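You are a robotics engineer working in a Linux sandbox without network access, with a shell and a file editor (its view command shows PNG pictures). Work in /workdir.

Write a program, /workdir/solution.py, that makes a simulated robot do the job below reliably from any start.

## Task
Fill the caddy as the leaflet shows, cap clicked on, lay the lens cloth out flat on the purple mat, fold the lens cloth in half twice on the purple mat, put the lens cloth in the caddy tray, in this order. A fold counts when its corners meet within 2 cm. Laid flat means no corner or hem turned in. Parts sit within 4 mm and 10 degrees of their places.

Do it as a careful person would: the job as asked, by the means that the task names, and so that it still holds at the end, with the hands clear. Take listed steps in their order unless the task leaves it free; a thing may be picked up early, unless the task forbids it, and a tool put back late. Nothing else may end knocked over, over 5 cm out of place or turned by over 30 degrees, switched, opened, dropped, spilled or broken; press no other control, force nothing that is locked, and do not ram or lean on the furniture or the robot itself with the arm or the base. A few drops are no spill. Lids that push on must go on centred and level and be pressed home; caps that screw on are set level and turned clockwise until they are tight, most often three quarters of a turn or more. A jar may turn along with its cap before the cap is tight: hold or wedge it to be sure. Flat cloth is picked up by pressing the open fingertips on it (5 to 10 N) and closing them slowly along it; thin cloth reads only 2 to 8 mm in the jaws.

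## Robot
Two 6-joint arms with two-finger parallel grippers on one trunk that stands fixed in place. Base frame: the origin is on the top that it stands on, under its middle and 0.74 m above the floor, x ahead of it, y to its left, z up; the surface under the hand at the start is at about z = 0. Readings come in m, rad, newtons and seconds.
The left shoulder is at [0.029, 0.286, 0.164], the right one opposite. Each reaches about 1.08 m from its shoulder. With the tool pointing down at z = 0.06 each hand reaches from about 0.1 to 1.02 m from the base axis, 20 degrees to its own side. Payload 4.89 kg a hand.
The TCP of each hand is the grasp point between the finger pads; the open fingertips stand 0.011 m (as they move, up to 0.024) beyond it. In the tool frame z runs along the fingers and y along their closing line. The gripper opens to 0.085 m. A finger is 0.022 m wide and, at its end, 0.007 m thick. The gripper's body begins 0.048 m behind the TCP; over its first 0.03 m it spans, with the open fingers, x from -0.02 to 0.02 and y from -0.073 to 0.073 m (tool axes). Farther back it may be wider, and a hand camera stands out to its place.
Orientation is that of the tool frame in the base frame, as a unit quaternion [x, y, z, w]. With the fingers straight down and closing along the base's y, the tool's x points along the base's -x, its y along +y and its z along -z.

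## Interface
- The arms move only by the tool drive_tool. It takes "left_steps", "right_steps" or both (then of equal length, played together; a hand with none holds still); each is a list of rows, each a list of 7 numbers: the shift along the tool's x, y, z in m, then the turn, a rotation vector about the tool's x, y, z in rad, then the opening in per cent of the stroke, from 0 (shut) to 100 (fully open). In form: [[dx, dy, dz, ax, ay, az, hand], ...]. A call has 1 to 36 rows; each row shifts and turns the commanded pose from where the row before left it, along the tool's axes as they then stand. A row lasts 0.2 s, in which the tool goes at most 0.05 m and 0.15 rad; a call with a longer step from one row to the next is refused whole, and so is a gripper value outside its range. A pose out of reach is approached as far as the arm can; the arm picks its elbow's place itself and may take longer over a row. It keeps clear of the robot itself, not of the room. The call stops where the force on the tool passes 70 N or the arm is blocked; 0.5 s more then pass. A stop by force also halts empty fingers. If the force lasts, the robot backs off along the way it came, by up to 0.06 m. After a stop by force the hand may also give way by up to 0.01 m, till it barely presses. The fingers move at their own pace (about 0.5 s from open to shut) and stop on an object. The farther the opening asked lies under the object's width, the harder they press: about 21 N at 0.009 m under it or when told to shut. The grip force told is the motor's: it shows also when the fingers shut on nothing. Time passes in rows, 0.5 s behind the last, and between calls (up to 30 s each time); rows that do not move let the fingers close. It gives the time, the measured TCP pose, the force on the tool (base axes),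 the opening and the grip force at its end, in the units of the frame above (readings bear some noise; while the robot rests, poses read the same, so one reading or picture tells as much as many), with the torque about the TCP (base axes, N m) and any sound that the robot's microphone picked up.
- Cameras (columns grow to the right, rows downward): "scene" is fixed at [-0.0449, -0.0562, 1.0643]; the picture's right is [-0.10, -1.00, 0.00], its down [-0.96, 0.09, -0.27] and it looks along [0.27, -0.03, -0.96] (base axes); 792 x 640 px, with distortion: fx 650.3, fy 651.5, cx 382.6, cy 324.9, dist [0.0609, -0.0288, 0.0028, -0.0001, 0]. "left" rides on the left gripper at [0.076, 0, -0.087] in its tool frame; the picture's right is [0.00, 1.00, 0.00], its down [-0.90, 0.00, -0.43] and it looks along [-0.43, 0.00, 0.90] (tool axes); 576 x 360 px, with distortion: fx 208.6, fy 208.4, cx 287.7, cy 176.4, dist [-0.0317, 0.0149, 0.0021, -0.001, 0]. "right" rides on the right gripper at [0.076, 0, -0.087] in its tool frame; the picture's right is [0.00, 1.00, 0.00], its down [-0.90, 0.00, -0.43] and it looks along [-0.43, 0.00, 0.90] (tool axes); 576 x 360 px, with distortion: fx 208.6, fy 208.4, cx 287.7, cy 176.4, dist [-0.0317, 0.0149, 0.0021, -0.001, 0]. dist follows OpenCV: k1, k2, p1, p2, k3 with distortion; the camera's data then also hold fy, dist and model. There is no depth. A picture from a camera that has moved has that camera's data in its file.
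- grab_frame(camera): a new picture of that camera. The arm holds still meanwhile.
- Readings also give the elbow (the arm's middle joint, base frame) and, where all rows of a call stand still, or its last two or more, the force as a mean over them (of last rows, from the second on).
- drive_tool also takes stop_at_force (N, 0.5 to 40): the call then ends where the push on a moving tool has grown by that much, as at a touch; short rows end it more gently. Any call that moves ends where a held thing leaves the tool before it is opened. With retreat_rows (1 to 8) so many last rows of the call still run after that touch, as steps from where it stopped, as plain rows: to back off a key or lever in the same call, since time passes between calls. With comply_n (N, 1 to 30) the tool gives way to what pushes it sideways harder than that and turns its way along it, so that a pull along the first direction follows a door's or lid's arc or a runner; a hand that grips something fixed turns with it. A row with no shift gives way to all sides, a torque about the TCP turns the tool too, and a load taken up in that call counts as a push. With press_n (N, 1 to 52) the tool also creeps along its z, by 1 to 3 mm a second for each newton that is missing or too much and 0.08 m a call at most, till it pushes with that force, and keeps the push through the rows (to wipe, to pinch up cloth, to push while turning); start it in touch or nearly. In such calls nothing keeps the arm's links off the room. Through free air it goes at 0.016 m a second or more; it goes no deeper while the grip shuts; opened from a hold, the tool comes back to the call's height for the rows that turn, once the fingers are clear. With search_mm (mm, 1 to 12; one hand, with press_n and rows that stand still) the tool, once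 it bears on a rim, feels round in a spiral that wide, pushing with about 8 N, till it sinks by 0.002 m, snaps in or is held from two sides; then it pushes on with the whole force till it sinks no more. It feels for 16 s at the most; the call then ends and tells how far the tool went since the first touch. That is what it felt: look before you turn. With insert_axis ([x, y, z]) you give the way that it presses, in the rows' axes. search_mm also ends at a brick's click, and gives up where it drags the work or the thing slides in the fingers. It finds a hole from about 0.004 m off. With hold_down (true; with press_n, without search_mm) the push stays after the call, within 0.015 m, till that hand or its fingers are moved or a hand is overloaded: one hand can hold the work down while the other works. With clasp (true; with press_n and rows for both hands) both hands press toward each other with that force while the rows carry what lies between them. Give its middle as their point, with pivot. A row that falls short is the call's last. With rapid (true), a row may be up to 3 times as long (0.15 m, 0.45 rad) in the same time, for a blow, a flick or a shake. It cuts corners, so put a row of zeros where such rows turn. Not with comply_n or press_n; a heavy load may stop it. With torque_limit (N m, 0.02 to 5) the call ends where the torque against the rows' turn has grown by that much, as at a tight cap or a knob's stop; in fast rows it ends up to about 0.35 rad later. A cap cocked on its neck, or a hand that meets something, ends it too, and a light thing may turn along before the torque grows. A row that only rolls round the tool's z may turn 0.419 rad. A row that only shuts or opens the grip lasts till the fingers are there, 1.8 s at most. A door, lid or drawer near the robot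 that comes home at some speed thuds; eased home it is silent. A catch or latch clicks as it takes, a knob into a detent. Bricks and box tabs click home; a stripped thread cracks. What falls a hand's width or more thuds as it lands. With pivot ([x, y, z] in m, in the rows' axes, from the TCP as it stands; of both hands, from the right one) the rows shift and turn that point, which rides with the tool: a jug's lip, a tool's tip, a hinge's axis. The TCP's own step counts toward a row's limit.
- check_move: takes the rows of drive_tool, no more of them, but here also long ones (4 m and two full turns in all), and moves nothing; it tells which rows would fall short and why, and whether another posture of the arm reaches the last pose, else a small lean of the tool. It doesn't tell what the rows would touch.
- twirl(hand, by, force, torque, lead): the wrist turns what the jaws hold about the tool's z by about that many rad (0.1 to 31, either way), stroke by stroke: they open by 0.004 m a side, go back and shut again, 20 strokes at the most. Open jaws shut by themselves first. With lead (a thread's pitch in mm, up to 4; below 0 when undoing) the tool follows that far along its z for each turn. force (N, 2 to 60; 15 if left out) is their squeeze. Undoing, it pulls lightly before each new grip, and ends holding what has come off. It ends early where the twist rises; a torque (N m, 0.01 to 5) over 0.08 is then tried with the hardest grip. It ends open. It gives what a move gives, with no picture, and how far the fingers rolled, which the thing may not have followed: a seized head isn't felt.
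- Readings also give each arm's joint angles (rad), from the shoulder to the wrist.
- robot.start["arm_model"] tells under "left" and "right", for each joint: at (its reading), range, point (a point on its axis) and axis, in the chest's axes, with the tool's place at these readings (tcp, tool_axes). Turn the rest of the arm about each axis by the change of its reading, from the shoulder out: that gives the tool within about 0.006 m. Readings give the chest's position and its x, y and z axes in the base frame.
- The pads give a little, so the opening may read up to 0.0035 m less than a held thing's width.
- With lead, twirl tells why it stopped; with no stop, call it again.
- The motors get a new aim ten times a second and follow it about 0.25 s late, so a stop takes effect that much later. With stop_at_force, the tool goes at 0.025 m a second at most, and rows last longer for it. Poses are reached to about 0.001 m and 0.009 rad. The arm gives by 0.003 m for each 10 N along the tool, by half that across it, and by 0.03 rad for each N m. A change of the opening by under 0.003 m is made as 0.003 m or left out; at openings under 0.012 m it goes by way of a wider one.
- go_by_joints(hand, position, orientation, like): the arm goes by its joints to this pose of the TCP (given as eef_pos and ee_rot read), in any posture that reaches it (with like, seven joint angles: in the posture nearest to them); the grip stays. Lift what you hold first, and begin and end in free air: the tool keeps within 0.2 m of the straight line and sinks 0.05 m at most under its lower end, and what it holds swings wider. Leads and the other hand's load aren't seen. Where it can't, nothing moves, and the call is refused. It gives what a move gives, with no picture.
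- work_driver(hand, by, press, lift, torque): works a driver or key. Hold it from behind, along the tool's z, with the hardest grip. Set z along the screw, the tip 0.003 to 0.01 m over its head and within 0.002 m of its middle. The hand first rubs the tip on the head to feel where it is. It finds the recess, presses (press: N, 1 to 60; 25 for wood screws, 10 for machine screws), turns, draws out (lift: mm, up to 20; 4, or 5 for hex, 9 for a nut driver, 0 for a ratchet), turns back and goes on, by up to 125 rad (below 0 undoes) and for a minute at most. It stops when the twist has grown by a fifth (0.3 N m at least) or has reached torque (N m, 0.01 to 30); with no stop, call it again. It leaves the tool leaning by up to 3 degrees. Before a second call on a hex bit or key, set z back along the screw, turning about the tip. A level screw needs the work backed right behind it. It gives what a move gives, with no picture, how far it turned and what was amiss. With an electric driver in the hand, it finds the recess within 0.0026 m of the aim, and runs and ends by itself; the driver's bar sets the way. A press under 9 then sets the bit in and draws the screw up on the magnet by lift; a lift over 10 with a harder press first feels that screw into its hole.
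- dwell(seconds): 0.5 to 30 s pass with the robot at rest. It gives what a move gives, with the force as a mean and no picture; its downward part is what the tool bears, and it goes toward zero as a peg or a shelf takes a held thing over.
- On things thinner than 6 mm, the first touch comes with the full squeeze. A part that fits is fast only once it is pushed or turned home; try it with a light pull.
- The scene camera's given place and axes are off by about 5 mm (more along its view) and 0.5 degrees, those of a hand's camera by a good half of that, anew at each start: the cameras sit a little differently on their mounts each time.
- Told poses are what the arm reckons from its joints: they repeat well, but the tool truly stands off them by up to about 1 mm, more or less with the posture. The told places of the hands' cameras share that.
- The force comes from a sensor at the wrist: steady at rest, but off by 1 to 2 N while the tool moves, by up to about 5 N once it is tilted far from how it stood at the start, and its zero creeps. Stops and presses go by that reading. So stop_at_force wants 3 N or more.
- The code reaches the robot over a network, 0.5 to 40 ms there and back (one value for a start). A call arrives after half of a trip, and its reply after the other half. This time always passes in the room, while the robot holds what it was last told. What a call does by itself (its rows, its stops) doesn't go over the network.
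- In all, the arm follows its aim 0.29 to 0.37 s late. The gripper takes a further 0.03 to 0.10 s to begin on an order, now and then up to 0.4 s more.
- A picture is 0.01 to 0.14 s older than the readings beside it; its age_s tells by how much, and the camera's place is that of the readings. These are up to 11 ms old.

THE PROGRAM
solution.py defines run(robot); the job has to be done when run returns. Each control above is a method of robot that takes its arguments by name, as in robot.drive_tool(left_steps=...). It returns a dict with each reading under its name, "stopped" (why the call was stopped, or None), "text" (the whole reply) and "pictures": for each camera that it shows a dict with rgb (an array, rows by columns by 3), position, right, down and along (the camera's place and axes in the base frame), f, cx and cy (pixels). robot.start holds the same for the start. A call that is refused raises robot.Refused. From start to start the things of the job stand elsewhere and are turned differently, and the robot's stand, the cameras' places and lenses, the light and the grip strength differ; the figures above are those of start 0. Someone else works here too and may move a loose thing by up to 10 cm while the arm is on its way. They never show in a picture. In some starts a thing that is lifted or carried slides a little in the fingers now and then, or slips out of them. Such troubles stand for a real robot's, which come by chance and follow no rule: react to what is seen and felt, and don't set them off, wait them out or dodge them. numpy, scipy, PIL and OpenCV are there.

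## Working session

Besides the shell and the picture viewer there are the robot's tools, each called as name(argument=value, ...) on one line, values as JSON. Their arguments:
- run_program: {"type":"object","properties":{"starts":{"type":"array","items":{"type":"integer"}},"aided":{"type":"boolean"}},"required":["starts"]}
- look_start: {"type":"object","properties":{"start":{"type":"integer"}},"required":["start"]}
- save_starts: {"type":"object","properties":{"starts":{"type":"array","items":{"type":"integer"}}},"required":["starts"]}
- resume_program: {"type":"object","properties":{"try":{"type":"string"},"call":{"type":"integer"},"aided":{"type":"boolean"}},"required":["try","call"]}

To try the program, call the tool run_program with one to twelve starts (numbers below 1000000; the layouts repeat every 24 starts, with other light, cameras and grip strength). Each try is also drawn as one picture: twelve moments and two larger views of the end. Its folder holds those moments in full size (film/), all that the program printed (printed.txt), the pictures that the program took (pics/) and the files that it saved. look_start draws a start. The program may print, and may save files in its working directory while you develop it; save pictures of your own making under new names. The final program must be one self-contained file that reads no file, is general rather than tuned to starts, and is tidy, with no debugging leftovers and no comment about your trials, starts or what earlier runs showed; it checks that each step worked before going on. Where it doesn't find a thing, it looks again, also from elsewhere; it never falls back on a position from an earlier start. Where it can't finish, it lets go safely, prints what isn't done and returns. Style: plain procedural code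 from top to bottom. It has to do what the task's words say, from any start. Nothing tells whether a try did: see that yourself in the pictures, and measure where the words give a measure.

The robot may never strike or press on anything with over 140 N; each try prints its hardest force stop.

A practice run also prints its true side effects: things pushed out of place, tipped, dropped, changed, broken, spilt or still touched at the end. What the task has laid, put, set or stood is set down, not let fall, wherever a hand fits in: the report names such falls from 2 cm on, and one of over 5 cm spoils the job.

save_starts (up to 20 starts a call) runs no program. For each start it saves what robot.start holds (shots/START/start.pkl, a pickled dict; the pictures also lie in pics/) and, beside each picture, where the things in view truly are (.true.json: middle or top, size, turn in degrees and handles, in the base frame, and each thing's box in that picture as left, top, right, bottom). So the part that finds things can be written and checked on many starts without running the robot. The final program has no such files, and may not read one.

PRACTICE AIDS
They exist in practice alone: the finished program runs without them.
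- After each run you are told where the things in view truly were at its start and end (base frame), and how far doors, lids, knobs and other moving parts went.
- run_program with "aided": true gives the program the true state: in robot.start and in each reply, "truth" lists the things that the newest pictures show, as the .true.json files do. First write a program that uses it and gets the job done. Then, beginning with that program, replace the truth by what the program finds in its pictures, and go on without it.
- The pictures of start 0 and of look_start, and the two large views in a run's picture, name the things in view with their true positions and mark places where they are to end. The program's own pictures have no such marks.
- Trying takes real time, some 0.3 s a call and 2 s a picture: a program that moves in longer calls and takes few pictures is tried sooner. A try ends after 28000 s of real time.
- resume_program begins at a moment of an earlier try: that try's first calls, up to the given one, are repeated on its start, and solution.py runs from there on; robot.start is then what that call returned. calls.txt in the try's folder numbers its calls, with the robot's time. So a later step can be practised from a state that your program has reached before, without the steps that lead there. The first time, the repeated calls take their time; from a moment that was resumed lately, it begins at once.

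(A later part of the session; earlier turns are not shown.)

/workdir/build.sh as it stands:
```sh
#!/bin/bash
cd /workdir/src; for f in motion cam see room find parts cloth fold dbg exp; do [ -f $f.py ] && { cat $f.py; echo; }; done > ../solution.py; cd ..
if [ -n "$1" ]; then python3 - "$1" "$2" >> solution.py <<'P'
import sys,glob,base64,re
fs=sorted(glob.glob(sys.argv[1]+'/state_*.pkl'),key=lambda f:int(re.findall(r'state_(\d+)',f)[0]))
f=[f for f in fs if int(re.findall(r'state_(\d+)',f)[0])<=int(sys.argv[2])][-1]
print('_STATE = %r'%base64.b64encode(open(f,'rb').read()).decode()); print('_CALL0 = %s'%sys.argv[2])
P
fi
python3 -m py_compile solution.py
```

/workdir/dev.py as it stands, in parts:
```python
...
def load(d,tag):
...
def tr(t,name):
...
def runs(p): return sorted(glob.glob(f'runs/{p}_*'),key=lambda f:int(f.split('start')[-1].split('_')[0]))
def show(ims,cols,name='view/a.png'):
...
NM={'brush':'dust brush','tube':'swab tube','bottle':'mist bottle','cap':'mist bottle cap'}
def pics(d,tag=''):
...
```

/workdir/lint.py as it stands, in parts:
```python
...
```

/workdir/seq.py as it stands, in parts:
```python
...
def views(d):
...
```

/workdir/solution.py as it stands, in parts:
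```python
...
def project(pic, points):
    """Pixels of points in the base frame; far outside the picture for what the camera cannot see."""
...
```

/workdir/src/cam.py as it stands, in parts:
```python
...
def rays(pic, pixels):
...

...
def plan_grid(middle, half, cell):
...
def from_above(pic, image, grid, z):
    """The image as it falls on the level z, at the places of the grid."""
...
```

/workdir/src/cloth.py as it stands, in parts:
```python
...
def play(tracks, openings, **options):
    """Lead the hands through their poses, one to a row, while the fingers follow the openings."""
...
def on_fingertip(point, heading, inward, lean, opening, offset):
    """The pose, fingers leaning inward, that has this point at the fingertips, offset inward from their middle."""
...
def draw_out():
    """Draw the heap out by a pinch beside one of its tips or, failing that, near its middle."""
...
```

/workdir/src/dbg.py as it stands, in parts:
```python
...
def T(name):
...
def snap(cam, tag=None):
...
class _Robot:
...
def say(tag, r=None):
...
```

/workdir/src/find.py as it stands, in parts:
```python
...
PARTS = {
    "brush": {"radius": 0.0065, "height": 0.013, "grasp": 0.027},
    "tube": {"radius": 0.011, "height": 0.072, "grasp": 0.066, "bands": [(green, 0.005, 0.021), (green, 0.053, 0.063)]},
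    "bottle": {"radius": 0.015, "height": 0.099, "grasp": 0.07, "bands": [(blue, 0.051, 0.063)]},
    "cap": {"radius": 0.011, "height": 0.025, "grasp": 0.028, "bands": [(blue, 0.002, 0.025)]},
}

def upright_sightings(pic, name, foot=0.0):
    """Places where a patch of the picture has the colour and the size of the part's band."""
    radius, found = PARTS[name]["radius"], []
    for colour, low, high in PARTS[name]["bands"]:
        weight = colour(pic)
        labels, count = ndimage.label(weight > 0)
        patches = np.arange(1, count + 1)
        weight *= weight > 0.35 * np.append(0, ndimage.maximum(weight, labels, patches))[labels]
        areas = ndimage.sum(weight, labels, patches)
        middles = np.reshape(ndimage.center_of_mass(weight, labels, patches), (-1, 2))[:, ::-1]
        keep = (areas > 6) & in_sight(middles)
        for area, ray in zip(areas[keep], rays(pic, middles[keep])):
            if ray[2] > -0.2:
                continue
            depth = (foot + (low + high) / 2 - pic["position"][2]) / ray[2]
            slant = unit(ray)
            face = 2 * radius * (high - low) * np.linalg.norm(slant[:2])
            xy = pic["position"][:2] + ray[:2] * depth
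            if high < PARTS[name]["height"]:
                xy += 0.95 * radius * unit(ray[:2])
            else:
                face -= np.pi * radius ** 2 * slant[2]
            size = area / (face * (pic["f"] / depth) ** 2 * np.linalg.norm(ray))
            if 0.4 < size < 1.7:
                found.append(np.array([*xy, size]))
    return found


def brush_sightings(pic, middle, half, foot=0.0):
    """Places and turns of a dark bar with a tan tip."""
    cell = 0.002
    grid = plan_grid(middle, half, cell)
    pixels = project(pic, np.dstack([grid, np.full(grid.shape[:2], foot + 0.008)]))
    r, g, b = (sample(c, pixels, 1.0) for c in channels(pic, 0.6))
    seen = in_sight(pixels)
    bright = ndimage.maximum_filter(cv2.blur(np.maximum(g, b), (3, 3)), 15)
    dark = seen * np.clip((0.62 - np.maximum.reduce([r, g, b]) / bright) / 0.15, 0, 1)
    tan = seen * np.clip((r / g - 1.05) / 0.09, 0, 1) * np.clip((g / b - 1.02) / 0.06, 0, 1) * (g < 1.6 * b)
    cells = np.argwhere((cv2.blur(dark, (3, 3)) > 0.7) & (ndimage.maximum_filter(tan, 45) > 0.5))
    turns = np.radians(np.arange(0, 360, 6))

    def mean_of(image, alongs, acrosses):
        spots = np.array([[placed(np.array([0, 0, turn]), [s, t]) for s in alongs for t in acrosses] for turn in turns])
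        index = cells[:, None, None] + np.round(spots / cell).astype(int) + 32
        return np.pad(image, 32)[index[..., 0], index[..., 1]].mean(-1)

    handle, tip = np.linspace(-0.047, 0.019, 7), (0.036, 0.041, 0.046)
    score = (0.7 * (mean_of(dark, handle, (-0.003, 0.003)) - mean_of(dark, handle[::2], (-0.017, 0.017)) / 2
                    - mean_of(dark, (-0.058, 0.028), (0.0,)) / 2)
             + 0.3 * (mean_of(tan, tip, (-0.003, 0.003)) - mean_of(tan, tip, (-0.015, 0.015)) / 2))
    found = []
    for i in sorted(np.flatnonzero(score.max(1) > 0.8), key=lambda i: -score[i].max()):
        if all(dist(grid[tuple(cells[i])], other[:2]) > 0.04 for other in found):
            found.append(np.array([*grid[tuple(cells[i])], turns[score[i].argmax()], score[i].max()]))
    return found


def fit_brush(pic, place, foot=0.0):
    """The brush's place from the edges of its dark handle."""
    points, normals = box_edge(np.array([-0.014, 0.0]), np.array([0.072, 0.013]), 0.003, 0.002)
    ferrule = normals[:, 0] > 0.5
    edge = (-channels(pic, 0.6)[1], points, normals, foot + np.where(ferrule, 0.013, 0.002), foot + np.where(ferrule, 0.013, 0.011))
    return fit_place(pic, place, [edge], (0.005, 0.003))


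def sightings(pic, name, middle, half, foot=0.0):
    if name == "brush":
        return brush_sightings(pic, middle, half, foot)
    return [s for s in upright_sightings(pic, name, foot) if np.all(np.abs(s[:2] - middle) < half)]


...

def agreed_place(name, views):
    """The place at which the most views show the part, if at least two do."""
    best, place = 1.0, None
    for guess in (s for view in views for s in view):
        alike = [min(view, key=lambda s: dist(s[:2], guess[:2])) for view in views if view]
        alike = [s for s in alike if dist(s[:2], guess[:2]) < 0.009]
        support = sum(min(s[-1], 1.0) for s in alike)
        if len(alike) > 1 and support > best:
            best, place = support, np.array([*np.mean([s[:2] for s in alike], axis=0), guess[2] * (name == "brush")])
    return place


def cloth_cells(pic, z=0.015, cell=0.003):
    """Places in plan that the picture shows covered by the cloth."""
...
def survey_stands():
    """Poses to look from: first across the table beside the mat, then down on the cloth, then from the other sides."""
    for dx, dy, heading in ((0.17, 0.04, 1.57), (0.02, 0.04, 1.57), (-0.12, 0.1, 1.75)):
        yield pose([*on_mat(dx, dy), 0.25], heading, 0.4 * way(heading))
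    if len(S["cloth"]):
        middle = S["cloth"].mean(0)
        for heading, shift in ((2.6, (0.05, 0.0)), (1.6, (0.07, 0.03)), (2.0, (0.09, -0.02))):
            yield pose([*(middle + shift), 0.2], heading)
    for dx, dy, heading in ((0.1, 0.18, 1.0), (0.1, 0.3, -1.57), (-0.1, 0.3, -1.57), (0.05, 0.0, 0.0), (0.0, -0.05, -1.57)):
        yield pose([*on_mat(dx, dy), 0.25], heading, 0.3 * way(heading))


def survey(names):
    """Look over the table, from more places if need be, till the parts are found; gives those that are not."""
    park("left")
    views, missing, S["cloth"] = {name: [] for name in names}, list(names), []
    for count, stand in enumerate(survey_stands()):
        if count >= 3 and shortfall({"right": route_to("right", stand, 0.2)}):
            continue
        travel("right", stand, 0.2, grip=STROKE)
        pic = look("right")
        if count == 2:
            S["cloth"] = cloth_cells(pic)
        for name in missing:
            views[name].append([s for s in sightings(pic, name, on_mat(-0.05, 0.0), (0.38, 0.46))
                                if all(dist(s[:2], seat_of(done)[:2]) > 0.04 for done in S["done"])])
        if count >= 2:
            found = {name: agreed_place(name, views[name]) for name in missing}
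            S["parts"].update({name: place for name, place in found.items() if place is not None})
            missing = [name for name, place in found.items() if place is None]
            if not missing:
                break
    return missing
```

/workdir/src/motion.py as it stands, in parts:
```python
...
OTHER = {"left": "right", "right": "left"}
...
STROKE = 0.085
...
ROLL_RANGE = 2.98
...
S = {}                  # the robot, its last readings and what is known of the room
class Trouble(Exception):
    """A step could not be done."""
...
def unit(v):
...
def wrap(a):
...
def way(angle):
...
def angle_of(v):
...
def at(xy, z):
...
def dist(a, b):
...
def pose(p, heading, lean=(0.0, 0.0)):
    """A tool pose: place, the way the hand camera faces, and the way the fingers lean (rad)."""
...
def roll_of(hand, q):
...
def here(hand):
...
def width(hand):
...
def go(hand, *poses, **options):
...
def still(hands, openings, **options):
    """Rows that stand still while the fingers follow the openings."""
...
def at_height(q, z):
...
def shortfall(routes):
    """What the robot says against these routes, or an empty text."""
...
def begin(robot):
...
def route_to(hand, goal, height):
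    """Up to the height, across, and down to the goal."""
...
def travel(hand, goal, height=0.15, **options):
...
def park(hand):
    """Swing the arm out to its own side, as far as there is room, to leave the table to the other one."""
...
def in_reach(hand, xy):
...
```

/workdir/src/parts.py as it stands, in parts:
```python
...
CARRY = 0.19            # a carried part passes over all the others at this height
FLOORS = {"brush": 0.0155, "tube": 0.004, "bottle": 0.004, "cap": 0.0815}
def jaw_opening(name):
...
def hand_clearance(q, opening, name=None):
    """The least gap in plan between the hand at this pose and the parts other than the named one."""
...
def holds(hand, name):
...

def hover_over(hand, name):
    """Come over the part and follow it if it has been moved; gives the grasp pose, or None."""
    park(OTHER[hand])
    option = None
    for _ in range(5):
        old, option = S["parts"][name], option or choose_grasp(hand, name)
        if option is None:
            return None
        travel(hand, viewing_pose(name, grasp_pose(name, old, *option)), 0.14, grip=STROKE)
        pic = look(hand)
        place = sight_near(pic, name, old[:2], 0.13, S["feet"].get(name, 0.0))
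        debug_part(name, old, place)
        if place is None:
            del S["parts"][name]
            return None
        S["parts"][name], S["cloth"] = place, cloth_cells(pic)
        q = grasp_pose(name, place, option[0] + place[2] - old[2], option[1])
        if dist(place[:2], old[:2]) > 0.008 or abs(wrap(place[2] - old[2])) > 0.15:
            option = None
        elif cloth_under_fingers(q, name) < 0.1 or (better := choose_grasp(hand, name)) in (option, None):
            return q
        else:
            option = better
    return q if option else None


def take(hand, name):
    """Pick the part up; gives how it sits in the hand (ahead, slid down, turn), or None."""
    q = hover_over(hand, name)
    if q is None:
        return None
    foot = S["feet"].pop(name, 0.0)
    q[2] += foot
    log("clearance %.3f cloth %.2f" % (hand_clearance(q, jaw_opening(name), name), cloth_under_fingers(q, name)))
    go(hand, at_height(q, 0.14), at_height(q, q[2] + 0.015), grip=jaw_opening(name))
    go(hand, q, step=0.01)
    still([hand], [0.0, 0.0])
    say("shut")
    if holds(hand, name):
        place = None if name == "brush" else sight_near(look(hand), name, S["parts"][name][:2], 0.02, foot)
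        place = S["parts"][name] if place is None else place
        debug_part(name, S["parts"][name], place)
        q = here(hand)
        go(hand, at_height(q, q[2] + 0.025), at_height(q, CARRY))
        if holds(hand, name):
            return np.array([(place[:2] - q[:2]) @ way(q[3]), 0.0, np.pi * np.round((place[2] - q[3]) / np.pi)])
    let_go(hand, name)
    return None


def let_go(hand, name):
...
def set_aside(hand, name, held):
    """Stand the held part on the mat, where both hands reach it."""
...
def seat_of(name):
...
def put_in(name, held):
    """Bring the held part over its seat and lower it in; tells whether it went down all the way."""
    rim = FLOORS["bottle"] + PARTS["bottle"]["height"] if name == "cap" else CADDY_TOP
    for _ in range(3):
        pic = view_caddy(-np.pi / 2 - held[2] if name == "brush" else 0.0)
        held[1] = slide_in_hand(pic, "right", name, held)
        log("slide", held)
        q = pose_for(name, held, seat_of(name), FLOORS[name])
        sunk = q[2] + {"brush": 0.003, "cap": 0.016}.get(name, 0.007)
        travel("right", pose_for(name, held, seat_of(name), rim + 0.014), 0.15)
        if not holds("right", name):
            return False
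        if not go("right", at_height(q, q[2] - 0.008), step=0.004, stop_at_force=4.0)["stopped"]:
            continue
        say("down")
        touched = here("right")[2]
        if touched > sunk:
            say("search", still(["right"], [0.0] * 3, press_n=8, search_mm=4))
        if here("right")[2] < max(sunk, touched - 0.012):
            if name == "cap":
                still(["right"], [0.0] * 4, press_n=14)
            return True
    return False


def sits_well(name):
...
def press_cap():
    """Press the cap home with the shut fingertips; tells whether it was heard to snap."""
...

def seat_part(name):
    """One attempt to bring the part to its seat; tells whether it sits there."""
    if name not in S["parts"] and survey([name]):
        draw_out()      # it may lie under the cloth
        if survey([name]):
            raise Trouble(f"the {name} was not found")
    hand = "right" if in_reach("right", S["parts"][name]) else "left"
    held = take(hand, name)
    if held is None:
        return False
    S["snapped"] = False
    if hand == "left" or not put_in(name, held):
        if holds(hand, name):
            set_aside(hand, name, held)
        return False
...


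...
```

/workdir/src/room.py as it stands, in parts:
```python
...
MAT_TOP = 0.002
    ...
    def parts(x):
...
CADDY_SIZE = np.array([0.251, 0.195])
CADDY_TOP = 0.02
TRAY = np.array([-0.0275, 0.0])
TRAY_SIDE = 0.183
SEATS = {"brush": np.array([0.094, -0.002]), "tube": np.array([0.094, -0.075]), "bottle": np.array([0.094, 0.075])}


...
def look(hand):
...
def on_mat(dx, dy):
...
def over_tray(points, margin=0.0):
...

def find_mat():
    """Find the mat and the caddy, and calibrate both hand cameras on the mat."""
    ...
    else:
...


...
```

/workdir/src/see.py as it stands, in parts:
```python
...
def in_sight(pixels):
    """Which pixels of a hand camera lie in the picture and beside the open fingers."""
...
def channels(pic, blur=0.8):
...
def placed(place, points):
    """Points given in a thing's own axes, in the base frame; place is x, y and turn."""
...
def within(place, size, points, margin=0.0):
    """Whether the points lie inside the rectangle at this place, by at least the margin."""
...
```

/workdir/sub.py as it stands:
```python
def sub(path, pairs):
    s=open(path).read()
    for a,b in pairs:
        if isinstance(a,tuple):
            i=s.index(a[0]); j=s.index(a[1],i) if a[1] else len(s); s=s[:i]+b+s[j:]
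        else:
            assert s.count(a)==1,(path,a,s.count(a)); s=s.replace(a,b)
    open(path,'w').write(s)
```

```bash
cd /workdir && sed -n 20,34p runs/051_start83/calls.txt | cut -c1-200; ls runs/051_start83 | head -40; grep -h "slide" runs/0[3-5]*/log.txt | awk '{print $3}' | sort | uniq -c
```

```text
20 29.7 s drive_tool
21 29.7 s grab_frame
22 31.4 s drive_tool
23 32.5 s drive_tool
24 33.7 s drive_tool
25 35.4 s drive_tool
26 39.1 s drive_tool
27 39.1 s grab_frame
28 40.9 s drive_tool
29 40.9 s check_move
30 44.8 s drive_tool
31 44.8 s grab_frame
32 48.6 s drive_tool
33 48.6 s grab_frame
34 50.3 s drive_tool
calls.txt
film
film.png
log.txt
pics
printed.txt
solution.py
state_106.pkl
state_18.pkl
state_24.pkl
state_70.pkl
v001_right_run.pkl
v002_right_run.pkl
v003_right_run.pkl
v004_right_run.pkl
v005_right_run.pkl
v006_right_survey.pkl
v007_right_survey.pkl
v008_right_survey.pkl
v009_right_hover_over.pkl
v010_right_view_caddy.pkl
v011_right_hover_over.pkl
v012_right_survey.pkl
v013_right_survey.pkl
v014_right_survey.pkl
v015_right_survey.pkl
v016_right_survey.pkl
v017_right_survey.pkl
v018_right_survey.pkl
v019_right_survey.pkl
v020_right_survey.pkl
v021_right_survey.pkl
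v022_right_find_heap.pkl
v023_right_find_heap.pkl
v024_right_survey.pkl
v025_right_survey.pkl
v026_right_survey.pkl
v027_right_survey.pkl
v028_right_survey.pkl
v029_right_survey.pkl
    122 0.
      4 0.00000000e+00
      1 0.00010137
      1 0.00013282
      1 0.00014634
      1 0.00016719
      1 0.00017676
      1 0.00017954
      1 0.00024652
      1 0.00028813
      1 0.0003168
      1 0.0003436
      1 0.00036516
      1 0.00038259
      1 0.00039665
      1 0.0004575
      1 0.00045929
      1 0.0004862
      1 0.00049119
      1 0.00050594
      1 0.00054128
      1 0.00054895
      1 0.0005778
      1 0.00060186
      1 0.00062996
      1 0.0006422
      1 0.00064682
      1 0.00065623
      1 0.00068396
      1 0.00068633
      1 0.00069762
      1 0.00071724
      1 0.00073233
      1 0.00074108
      1 0.00075432
      1 0.00076182
      1 0.00078918
      3 0.00082062
      1 0.00084475
      1 0.00085431
      1 0.00089392
      1 0.00091348
      1 0.00092703
      1 0.00094924
      1 0.00100223
      1 0.00100604
      1 0.00116778
      1 0.00147462
      1 0.00150432
      1 0.00154847
      4 0.002
      1 0.00214887
      1 0.004
      3 0.00984199
      1 0.00997979
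      1 0.01005457
      1 0.01014911
      1 0.01036073
      1 0.01050705
      3 2.00000000e-03
      1 3.25725466e-05
      1 3.29660305e-05
      1 4.20631492e-06
      1 6.0143372e-05
      1 6.99407354e-05
      1 8.49731838e-05
      1 8.94978877e-05
      1 9.5631323e-05
```

```bash
cd /workdir && cp -r src src_bak_0330 && cat > /tmp/e.py <<'E'
from sub import sub
sub('src/room.py',[
('TRAY_SIDE = 0.183\n','TRAY_SIDE = 0.183\nTRAY_FLOOR = 0.004\n'),
('def find_mat():','''def floor_at(xy):
    """The height of what a loose part rests on at this place."""
    return TRAY_FLOOR if over_tray(xy) else CADDY_TOP if within(S["caddy"], CADDY_SIZE, xy) else 0.0


def find_mat():'''),
])
sub('src/find.py',[
(('def upright_sightings','def brush_sightings'),'''def patches_of(pic, colour):
    """The ray to each patch of this colour, and the patch's area as it would be at a depth of 1 m."""
    weight = colour(pic)
    labels, count = ndimage.label(weight > 0)
    patches = np.arange(1, count + 1)
    weight *= weight > 0.35 * np.append(0, ndimage.maximum(weight, labels, patches))[labels]
    areas = ndimage.sum(weight, labels, patches)
    middles = np.reshape(ndimage.center_of_mass(weight, labels, patches), (-1, 2))[:, ::-1]
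    keep = (areas > 6) & in_sight(middles)
    return [(ray, area / pic["f"] ** 2 / np.linalg.norm(ray))
            for area, ray in zip(areas[keep], rays(pic, middles[keep])) if ray[2] < -0.2]


def upright_sightings(pic, name, foot):
    """Places where a patch of the picture has the colour and the size of the standing part's band."""
    radius, found = PARTS[name]["radius"], []
    for colour, low, high in PARTS[name]["bands"]:
        for ray, area in patches_of(pic, colour):
            depth = (foot + (low + high) / 2 - pic["position"][2]) / ray[2]
            slant = unit(ray)
            face = 2 * radius * (high - low) * np.linalg.norm(slant[:2])
            xy = pic["position"][:2] + ray[:2] * depth
            if high < PARTS[name]["height"]:
                xy += 0.95 * radius * unit(ray[:2])
            else:
                face -= np.pi * radius ** 2 * slant[2]
            if 0.4 < (size := area * depth ** 2 / face) < 1.7:
                found.append(np.array([*xy, size]))
    return found


def lying_sightings(pic, name):
    """Places where a patch of the picture may be the band of the part lying on its side."""
    found = []
    for (ray, area), foot in product(patches_of(pic, PARTS[name]["bands"][0][0]), (0.0, TRAY_FLOOR, CADDY_TOP)):
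        depth = (foot + 1.4 * PARTS[name]["radius"] - pic["position"][2]) / ray[2]
        xy = pic["position"][:2] + ray[:2] * depth
        if 1.2e-4 < area * depth ** 2 < 9e-4 and floor_at(xy) == foot:
            found.append(np.array([*xy, 0.6]))
    return found


'''),
('def brush_sightings(pic, middle, half, foot=0.0):','def brush_sightings(pic, middle, half, foot):'),
('def fit_brush(pic, place, foot=0.0):','def fit_brush(pic, place, foot):'),
(('def sightings(','def agreed_place'),'''def sightings(pic, name, middle, half, foot=None):
    """Where the picture shows the part, with its foot at this height or else on what is there."""
    if foot is None:
        return [s for z in (0.0, TRAY_FLOOR, CADDY_TOP) for s in sightings(pic, name, middle, half, z) if floor_at(s[:2]) == z]
    if name == "brush":
        return brush_sightings(pic, middle, half, foot)
    return [s for s in upright_sightings(pic, name, foot) if np.all(np.abs(s[:2] - middle) < half)]


def sight_near(pic, name, xy, radius, foot=None):
    """The part's place in the picture, if it is within that radius of xy."""
    seen = [s for s in sightings(pic, name, xy, (radius + 0.07,) * 2, foot) if dist(s[:2], xy) < radius]
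    if not seen:
        return None
    nearest = min(seen, key=lambda s: dist(s[:2], xy))
    if name == "brush":
        place, share = fit_brush(pic, nearest[:3], foot or floor_at(nearest[:2]))
        return place if share > 0.35 else None
    return np.array([*np.mean([s[:2] for s in seen if dist(s[:2], nearest[:2]) < 0.006], axis=0), 0.0])


def toppled_place(pic, name, xy):
    """From a picture taken straight above a round part: its place and the way to its top, or None if it stands on its foot."""
    grid, z = plan_grid(xy, (0.08, 0.08), 0.001), floor_at(xy) + 1.6 * PARTS[name]["radius"]
    labels, count = ndimage.label(from_above(pic, PARTS[name]["bands"][0][0](pic), grid, z) > 0.5)
    patches = sorted((p for p in (grid[labels == k + 1] for k in range(count)) if len(p) > 120), key=lambda p: dist(p.mean(0), xy))
    if len(patches) < len(PARTS[name]["bands"]):
        return None
    if name == "tube":
        foot, top = (p.mean(0) for p in sorted(patches[:2], key=len, reverse=True))
        return np.array([*(foot + top) / 2, angle_of(top - foot)]) if abs(dist(foot, top) - 0.047) < 0.008 else None
    middle, sides, turn = cv2.minAreaRect(patches[0].astype(np.float32))
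    place = np.array([*middle, np.radians(turn + 90 * (sides[0] > sides[1]))])
    r, g, b = channels(pic)
    if name == "bottle":
        pale = from_above(pic, np.minimum(r, g), placed(place, plan_grid((0.0, 0.0), (0.045, 0.012), 0.003)), z)
        place[2] += np.pi * (pale[-6:].mean() > pale[:6].mean())
        return place if max(sides) > 0.025 and min(sides) < 0.02 else None
    filled = len(patches[0]) * 0.001 ** 2 / np.prod(np.add(sides, 0.001))
    shade = from_above(pic, b, placed(place, plan_grid((0.0, 0.0), (0.005, 0.005), 0.001)), z).mean() / np.percentile(from_above(pic, b, patches[0][None], z), 90)
    log("cap filled %.2f shade %.2f" % (filled, shade), np.round(1000 * np.array(sides), 1))
    place[2] = wrap(4 * place[2]) / 4
    return place if filled > 0.86 or shade < 0.7 else None


'''),
('''(0.05, 0.0, 0.0), (0.0, -0.05, -1.57)):''','''(0.05, 0.0, 0.0),
                            (-0.03, -0.08, -1.57), (0.1, -0.1, -1.57), (0.0, -0.25, 0.0), (0.05, -0.15, -2.4)):'''),
(('def survey(names):',None),'''def survey(names, fallen=False):
    """Look over the table, from more places if need be, till the parts are found; gives those that are not."""
    park("left")
    views, missing, S["cloth"] = {name: [] for name in names}, list(names), []
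    for count, stand in enumerate(survey_stands()):
        if count >= 3 and shortfall({"right": route_to("right", stand, 0.2)}):
            continue
        travel("right", stand, 0.2, grip=STROKE)
        pic = look("right")
        if count == 2:
            S["cloth"] = cloth_cells(pic)
        for name in missing:
            seen = sightings(pic, name, on_mat(-0.05, 0.0), (0.38, 0.46))
            seen += lying_sightings(pic, name) if fallen and name != "brush" else []
            views[name].append([s for s in seen if all(dist(s[:2], other[:2]) > 0.015 for other in S["parts"].values())])
        if count >= 2:
            found = {name: agreed_place(name, views[name]) for name in missing}
            S["parts"].update({name: place for name, place in found.items() if place is not None})
            missing = [name for name, place in found.items() if place is None]
            if not missing:
                break
    return missing
'''),
])
sub('src/parts.py',[
('S["feet"].get(name, 0.0))','S["feet"].get(name))'),
('''            del S["parts"][name]
            return None
        S["parts"][name], S["cloth"]''','''            forget(name)
            return None
        S["parts"][name], S["cloth"]'''),
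('def hover_over(hand, name):','''def forget(name):
    S["parts"].pop(name, None)
    S["feet"].pop(name, None)


def hover_over(hand, name):'''),
('foot = S["feet"].pop(name, 0.0)','foot = S["feet"].pop(name, floor_at(q[:2]))'),
('''    go(hand, q, step=0.01)
    still([hand], [0.0, 0.0])''','''    go(hand, q, step=0.005, stop_at_force=6.0)
    still([hand], [0.0, 0.0])'''),
('''        held[1] = slide_in_hand''','''        if not holds("right", name):
            return False
        held[1] = slide_in_hand'''),
('''        touched = here("right")[2]
''','''        if not holds("right", name):
            return False
        touched = here("right")[2]
'''),
(('def seat_part(name):',None),'''def hand_for(name):
    return "right" if in_reach("right", S["parts"][name]) else "left"


def look_down_on(hand, xy):
    """A picture from straight above this place, with the hand toward the open middle of the table."""
    park(OTHER[hand])
    stands = [pose([*(xy + 0.076 * way(heading)), 0.15], heading) for heading in np.arange(8) * np.pi / 4]
    for stand in sorted(stands, key=lambda q: dist(q[:2], on_mat(0.0, 0.05))):
        if abs(roll_of(hand, stand)) < ROLL_RANGE and not shortfall({hand: route_to(hand, stand, CARRY)}):
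            travel(hand, stand, CARRY, grip=STROKE)
            break
    S["tag"] = "down"
    return look(hand)


def lay_on_mat(hand, name, place):
    """Carry a toppled part to the middle of the mat and lay it there, its top away from the robot."""
    grasps = [pose([*place[:2], floor_at(place[:2]) + 0.028], place[2] + turn) for turn in (0.0, np.pi)]
    grasps = [q for q in grasps if abs(roll_of(hand, q)) < ROLL_RANGE and not shortfall({hand: route_to(hand, q, CARRY)})]
    if not grasps:
        return False
    q = max(grasps, key=lambda q: hand_clearance(q, jaw_opening(name), name) - 0.001 * abs(roll_of(hand, q)))
    travel(hand, at_height(q, q[2] + 0.03), CARRY, grip=jaw_opening(name) + 0.004)
    go(hand, q, step=0.005, stop_at_force=6.0)
    still([hand], [0.0, 0.0])
    say("lying shut")
    by_its_ends = name == "cap" and width(hand) > 0.024
    q = pose([*on_mat(-0.04, -0.02), MAT_TOP + 0.024], q[3] - place[2] + np.pi / 2 * by_its_ends)
    if holds(hand, name):
        travel(hand, at_height(q, q[2] + 0.02), CARRY)
    if laid := holds(hand, name):
        go(hand, q, step=0.004, stop_at_force=3.0)
        S["parts"][name] = np.append(q[:2], 0.0)
    let_go(hand, name)
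    say("lain")
    return laid


def quarter_turn(name, place):
    """Take the lying part with the fingers slanting along it, and tip it up on the end that faced the robot."""
    reach = {"tube": 0.04, "bottle": 0.045, "cap": 0.008}[name]        # from the part's foot to the fingertips
    tip = placed(place, [reach - {"tube": 0.034, "bottle": 0.057, "cap": 0.012}[name], 0.0])

    def slanting(z, lean):
        return on_fingertip(at(tip, MAT_TOP + z), place[2], way(place[2]), lean, jaw_opening(name), 0.0)

    park("left")
    travel("right", slanting(0.05, -1.05), CARRY, grip=jaw_opening(name) + 0.004)
    go("right", slanting(0.0115, -1.05), step=0.008)
    still(["right"], [0.0, 0.0])
    say("slant shut")
    if holds("right", name):
        go("right", slanting(reach + 0.03, -1.05), slanting(reach + 0.03, np.pi / 2 - 1.05), slanting(reach + 0.012, np.pi / 2 - 1.05), hold=2)
    if holds("right", name):
        go("right", slanting(reach - 0.006, np.pi / 2 - 1.05), step=0.003, stop_at_force=4.0)
    say("stood")
    let_go("right", name)
    S["parts"][name] = np.append(tip, 0.0)


def stand_up(name):
    """See that a round part stands on its foot; one that has toppled is laid on the mat and tipped up there."""
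    laid = False
    for _ in range(8):
        hand, xy = hand_for(name), S["parts"][name][:2]
        place = toppled_place(look_down_on(hand, xy), name, xy)
        log("toppled", name, place, T(name) and (T(name)["centre"], T(name)["yaw"], T(name)["tilt"]))
        if place is None:
            return
        if laid and abs(wrap(place[2])) < 0.4:
            quarter_turn(name, place)
        else:
            laid = lay_on_mat(hand, name, place)


def seat_part(name, again):
    """One attempt to bring the part to its seat; tells whether it sits there. After a failed one it may have fallen."""
    if name not in S["parts"] and survey([name], again):
        draw_out()      # it may lie under the cloth
        if survey([name], True):
            raise Trouble(f"the {name} was not found")
    if again and name != "brush" and name not in S["feet"]:
        stand_up(name)
    hand = hand_for(name)
    held = take(hand, name)
    if held is None:
        return False
    S["snapped"] = False
    if hand == "right" and put_in(name, held):
        let_go(hand, name)
    elif holds(hand, name):
        set_aside(hand, name, held)
        return False
    elif hand == "left" or not sits_well(name):
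        forget(name)
        return False
    S["parts"][name], S["feet"][name] = seat_of(name), FLOORS[name]
    S["done"].append(name)
    clicked = name != "cap" or press_cap()
    if not (sits_well(name) and clicked):
        S["done"].remove(name)
    return name in S["done"]


def fill_caddy():
    survey(list(PARTS))
    say("surveyed")
    for name in PARTS:
        if not any(seat_part(name, attempt > 0) for attempt in range(8)):
            raise Trouble(f"the {name} could not be put in its place")
'''),
])
E
python3 /tmp/e.py && ./build.sh && python3 lint.py; cat > /tmp/t.py <<'E'
exec(open('dev.py').read())
log=print
for d in runs('061'):
    st=sorted(glob.glob(d+'/state_*.pkl'))[0]; S.update(pickle.load(open(st,'rb')))
    far={}
    for n,p,t,r in pics(d,''):
        name=n.split('_')[-1]
        if name not in NM: continue
        x=tr(t,NM[name])
        if 'far_' in n:
            far.setdefault(name,[]).append(sightings(p,name,on_mat(-0.05,0),(0.38,0.46))+lying_sightings(p,name))
        elif name in far:
            c=np.array(x['centre'][:2]); a=agreed_place(name,far.pop(name))
            tp=toppled_place(p,name,c if a is None or dist(a[:2],c)>0.04 else a[:2])
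            print(d[-2:],name,x['tilt'],'yaw',x['yaw'],'survey',None if a is None else np.round(1000*(a[:2]-c)),'toppled',None if tp is None else (np.round(1000*(tp[:2]-c)),round(np.degrees(wrap(tp[2])))))
E
python3 /tmp/t.py
```

```text
UNDEFINED _STATE in restore
UNDEFINED _CALL0 in restore
unused: ['restore', 'run', 'snap']
80 tube 0 yaw 13.0 survey None toppled None
80 bottle 90 yaw -35.0 survey [-3. -6.] toppled (array([-3., -4.]), -125)
cap filled 0.88 shade 0.91 [26.3 22.6]
80 cap 90 yaw -4.0 survey [-138.  347.] toppled (array([-1., -0.]), -5)
84 tube 89 yaw -136.0 survey [-16.  16.] toppled (array([ 1., -2.]), 134)
84 bottle 0 yaw 103.0 survey None toppled None
cap filled 0.76 shade 0.99 [25. 25.]
84 cap 0 yaw -21.0 survey [-1.  0.] toppled None
85 tube 0 yaw -30.0 survey None toppled None
85 bottle 90 yaw 23.0 survey [ 2. -5.] toppled (array([ 1., -4.]), -68)
cap filled 0.76 shade 0.98 [25. 25.]
85 cap 0 yaw 139.0 survey [-1.  1.] toppled None
86 tube 89 yaw -4.0 survey [ -2. -26.] toppled (array([-2., -3.]), 87)
86 bottle 90 yaw 55.0 survey [-187.   89.] toppled (array([ 4., -4.]), -36)
cap filled 0.77 shade 0.98 [24.7 24.7]
86 cap 0 yaw -170.0 survey [-1.  1.] toppled None
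89 tube 89 yaw -167.0 survey [-3. 21.] toppled (array([ 1., -4.]), 102)
89 bottle 0 yaw -23.0 survey [ 205. -106.] toppled None
cap filled 0.78 shade 0.99 [24.7 24.7]
89 cap 0 yaw 33.0 survey [ 0. -1.] toppled None
```

```bash
cd /workdir && grep -n "def stand_up\|def toppled_place\|def quarter_turn\|def lay_on_mat\|def floor_at" solution.py && cat > /tmp/v.py <<'E'
exec(open('dev.py').read())
ims=[]
for s,name in ((80,'tube'),(84,'bottle'),(85,'tube'),(86,'bottle')):
    d=f'runs/061_start{s}'
    for n,p,t,r in pics(d,'far_'+name):
        x=tr(t,NM[name]); im=p['rgb'].copy()
        if x: cv2.circle(im,tuple(int(v) for v in project(p,np.array(x['centre']))),22,(255,0,0),1)
        ims.append(cv2.resize(im,None,fx=0.8,fy=0.8))
show(ims,3)
E
python3 /tmp/v.py; grep -n "" runs/061_start80/calls.txt | sed -n '18,75p' | awk '{printf "%s %s %s; ", $1,$2,$4}'
```

```text
567:def floor_at(xy):
713:def toppled_place(pic, name, xy):
1043:def lay_on_mat(hand, name, place):
1066:def quarter_turn(name, place):
1088:def stand_up(name):
18:18 26.0 grab_frame; 19:19 26.4 check_move; 20:20 28.7 drive_tool; 21:21 28.7 grab_frame; 22:22 30.1 drive_tool; 23:23 31.2 drive_tool; 24:24 32.5 drive_tool; 25:25 32.5 grab_frame; 26:26 34.1 drive_tool; 27:27 37.0 drive_tool; 28:28 38.2 drive_tool; 29:29 41.1 drive_tool; 30:30 42.6 drive_tool; 31:31 42.6 grab_frame; 32:32 45.7 drive_tool; 33:33 45.7 grab_frame; 34:34 51.0 drive_tool; 35:35 51.1 grab_frame; 36:36 51.1 check_move; 37:37 54.4 drive_tool; 38:38 54.4 grab_frame; 39:39 54.5 check_move; 40:40 56.0 drive_tool; 41:41 56.0 grab_frame; 42:42 56.0 check_move; 43:43 59.5 drive_tool; 44:44 59.5 grab_frame; 45:45 61.0 drive_tool; 46:46 62.1 drive_tool; 47:47 63.4 drive_tool; 48:48 63.4 grab_frame; 49:49 65.0 drive_tool; 50:50 66.9 drive_tool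; 51:51 68.0 drive_tool; 52:52 70.9 drive_tool; 53:53 72.6 drive_tool; 54:54 72.6 grab_frame; 55:55 75.7 drive_tool; 56:56 75.7 grab_frame; 57:57 81.0 drive_tool; 58:58 81.0 grab_frame; 59:59 81.1 check_move; 60:60 84.4 drive_tool; 61:61 84.4 grab_frame; 62:62 84.4 check_move; 63:63 85.9 drive_tool; 64:64 85.9 grab_frame; 65:65 86.0 check_move; 66:66 87.7 drive_tool; 67:67 87.7 grab_frame; 68:68 89.3 drive_tool; 69:69 90.4 drive_tool; 70:70 91.7 drive_tool; 71:71 91.7 grab_frame; 72:72 93.5 drive_tool; 73:73 95.4 drive_tool; 74:74 96.5 drive_tool; 75:75 99.4 drive_tool; 
```

View /workdir/view/a.png

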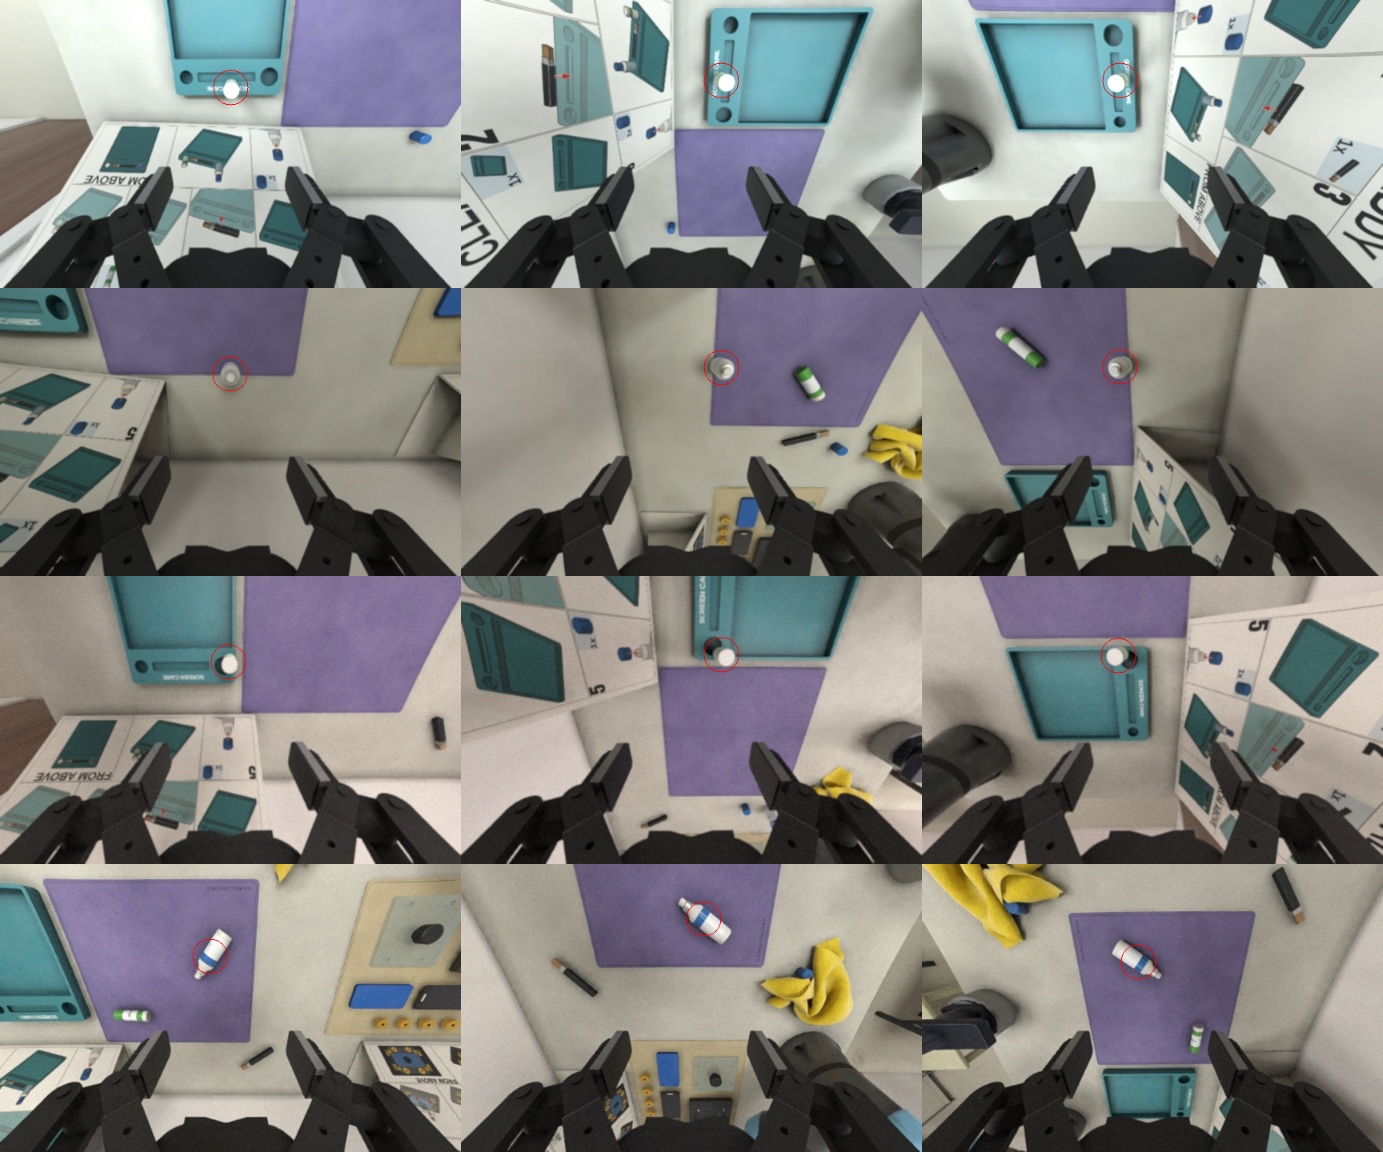

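```bash
cd /workdir && sed -i 's/filled > 0.86/filled > 0.83/' src/find.py && cat > src/exp.py <<'E'
def run(robot):
    global put_in
    begin(_Robot(robot))
    real, dropped = put_in, set()
    def dropping(name, held):
        if name not in dropped:
            dropped.add(name)
            rng = np.random.RandomState(int(1e7 * abs(S["mat"][2])) + len(dropped))
            a, b = here("right"), pose([*seat_of(name)[:2], CARRY], here("right")[3])
            q = a + rng.uniform(0.15, 1.05) * (b - a)
            go("right", q)
            play({"right": [q + 0.06 * (b - a) * k for k in (1, 2)]}, [0.045, 0.045])
            go("right", here("right"), hold=6); still(["right"], [0.0] * 3); snap("scene", "drop")
            t = T(name); print(name, "dropped", np.round(t["centre"], 3), t["tilt"], "t=%.0f" % S["last"]["time_s"]); say("dropped " + name)
        return real(name, held)
    put_in = dropping
    try:
        find_mat()
        fill_caddy()
        print("DONE %.0f" % S["last"]["time_s"])
    except Trouble as e:
        log("TROUBLE", e); print("TROUBLE", e)
    say("end")
E
cp src/exp.py exp_drop.py; ./build.sh
```

```text
(no output)
```

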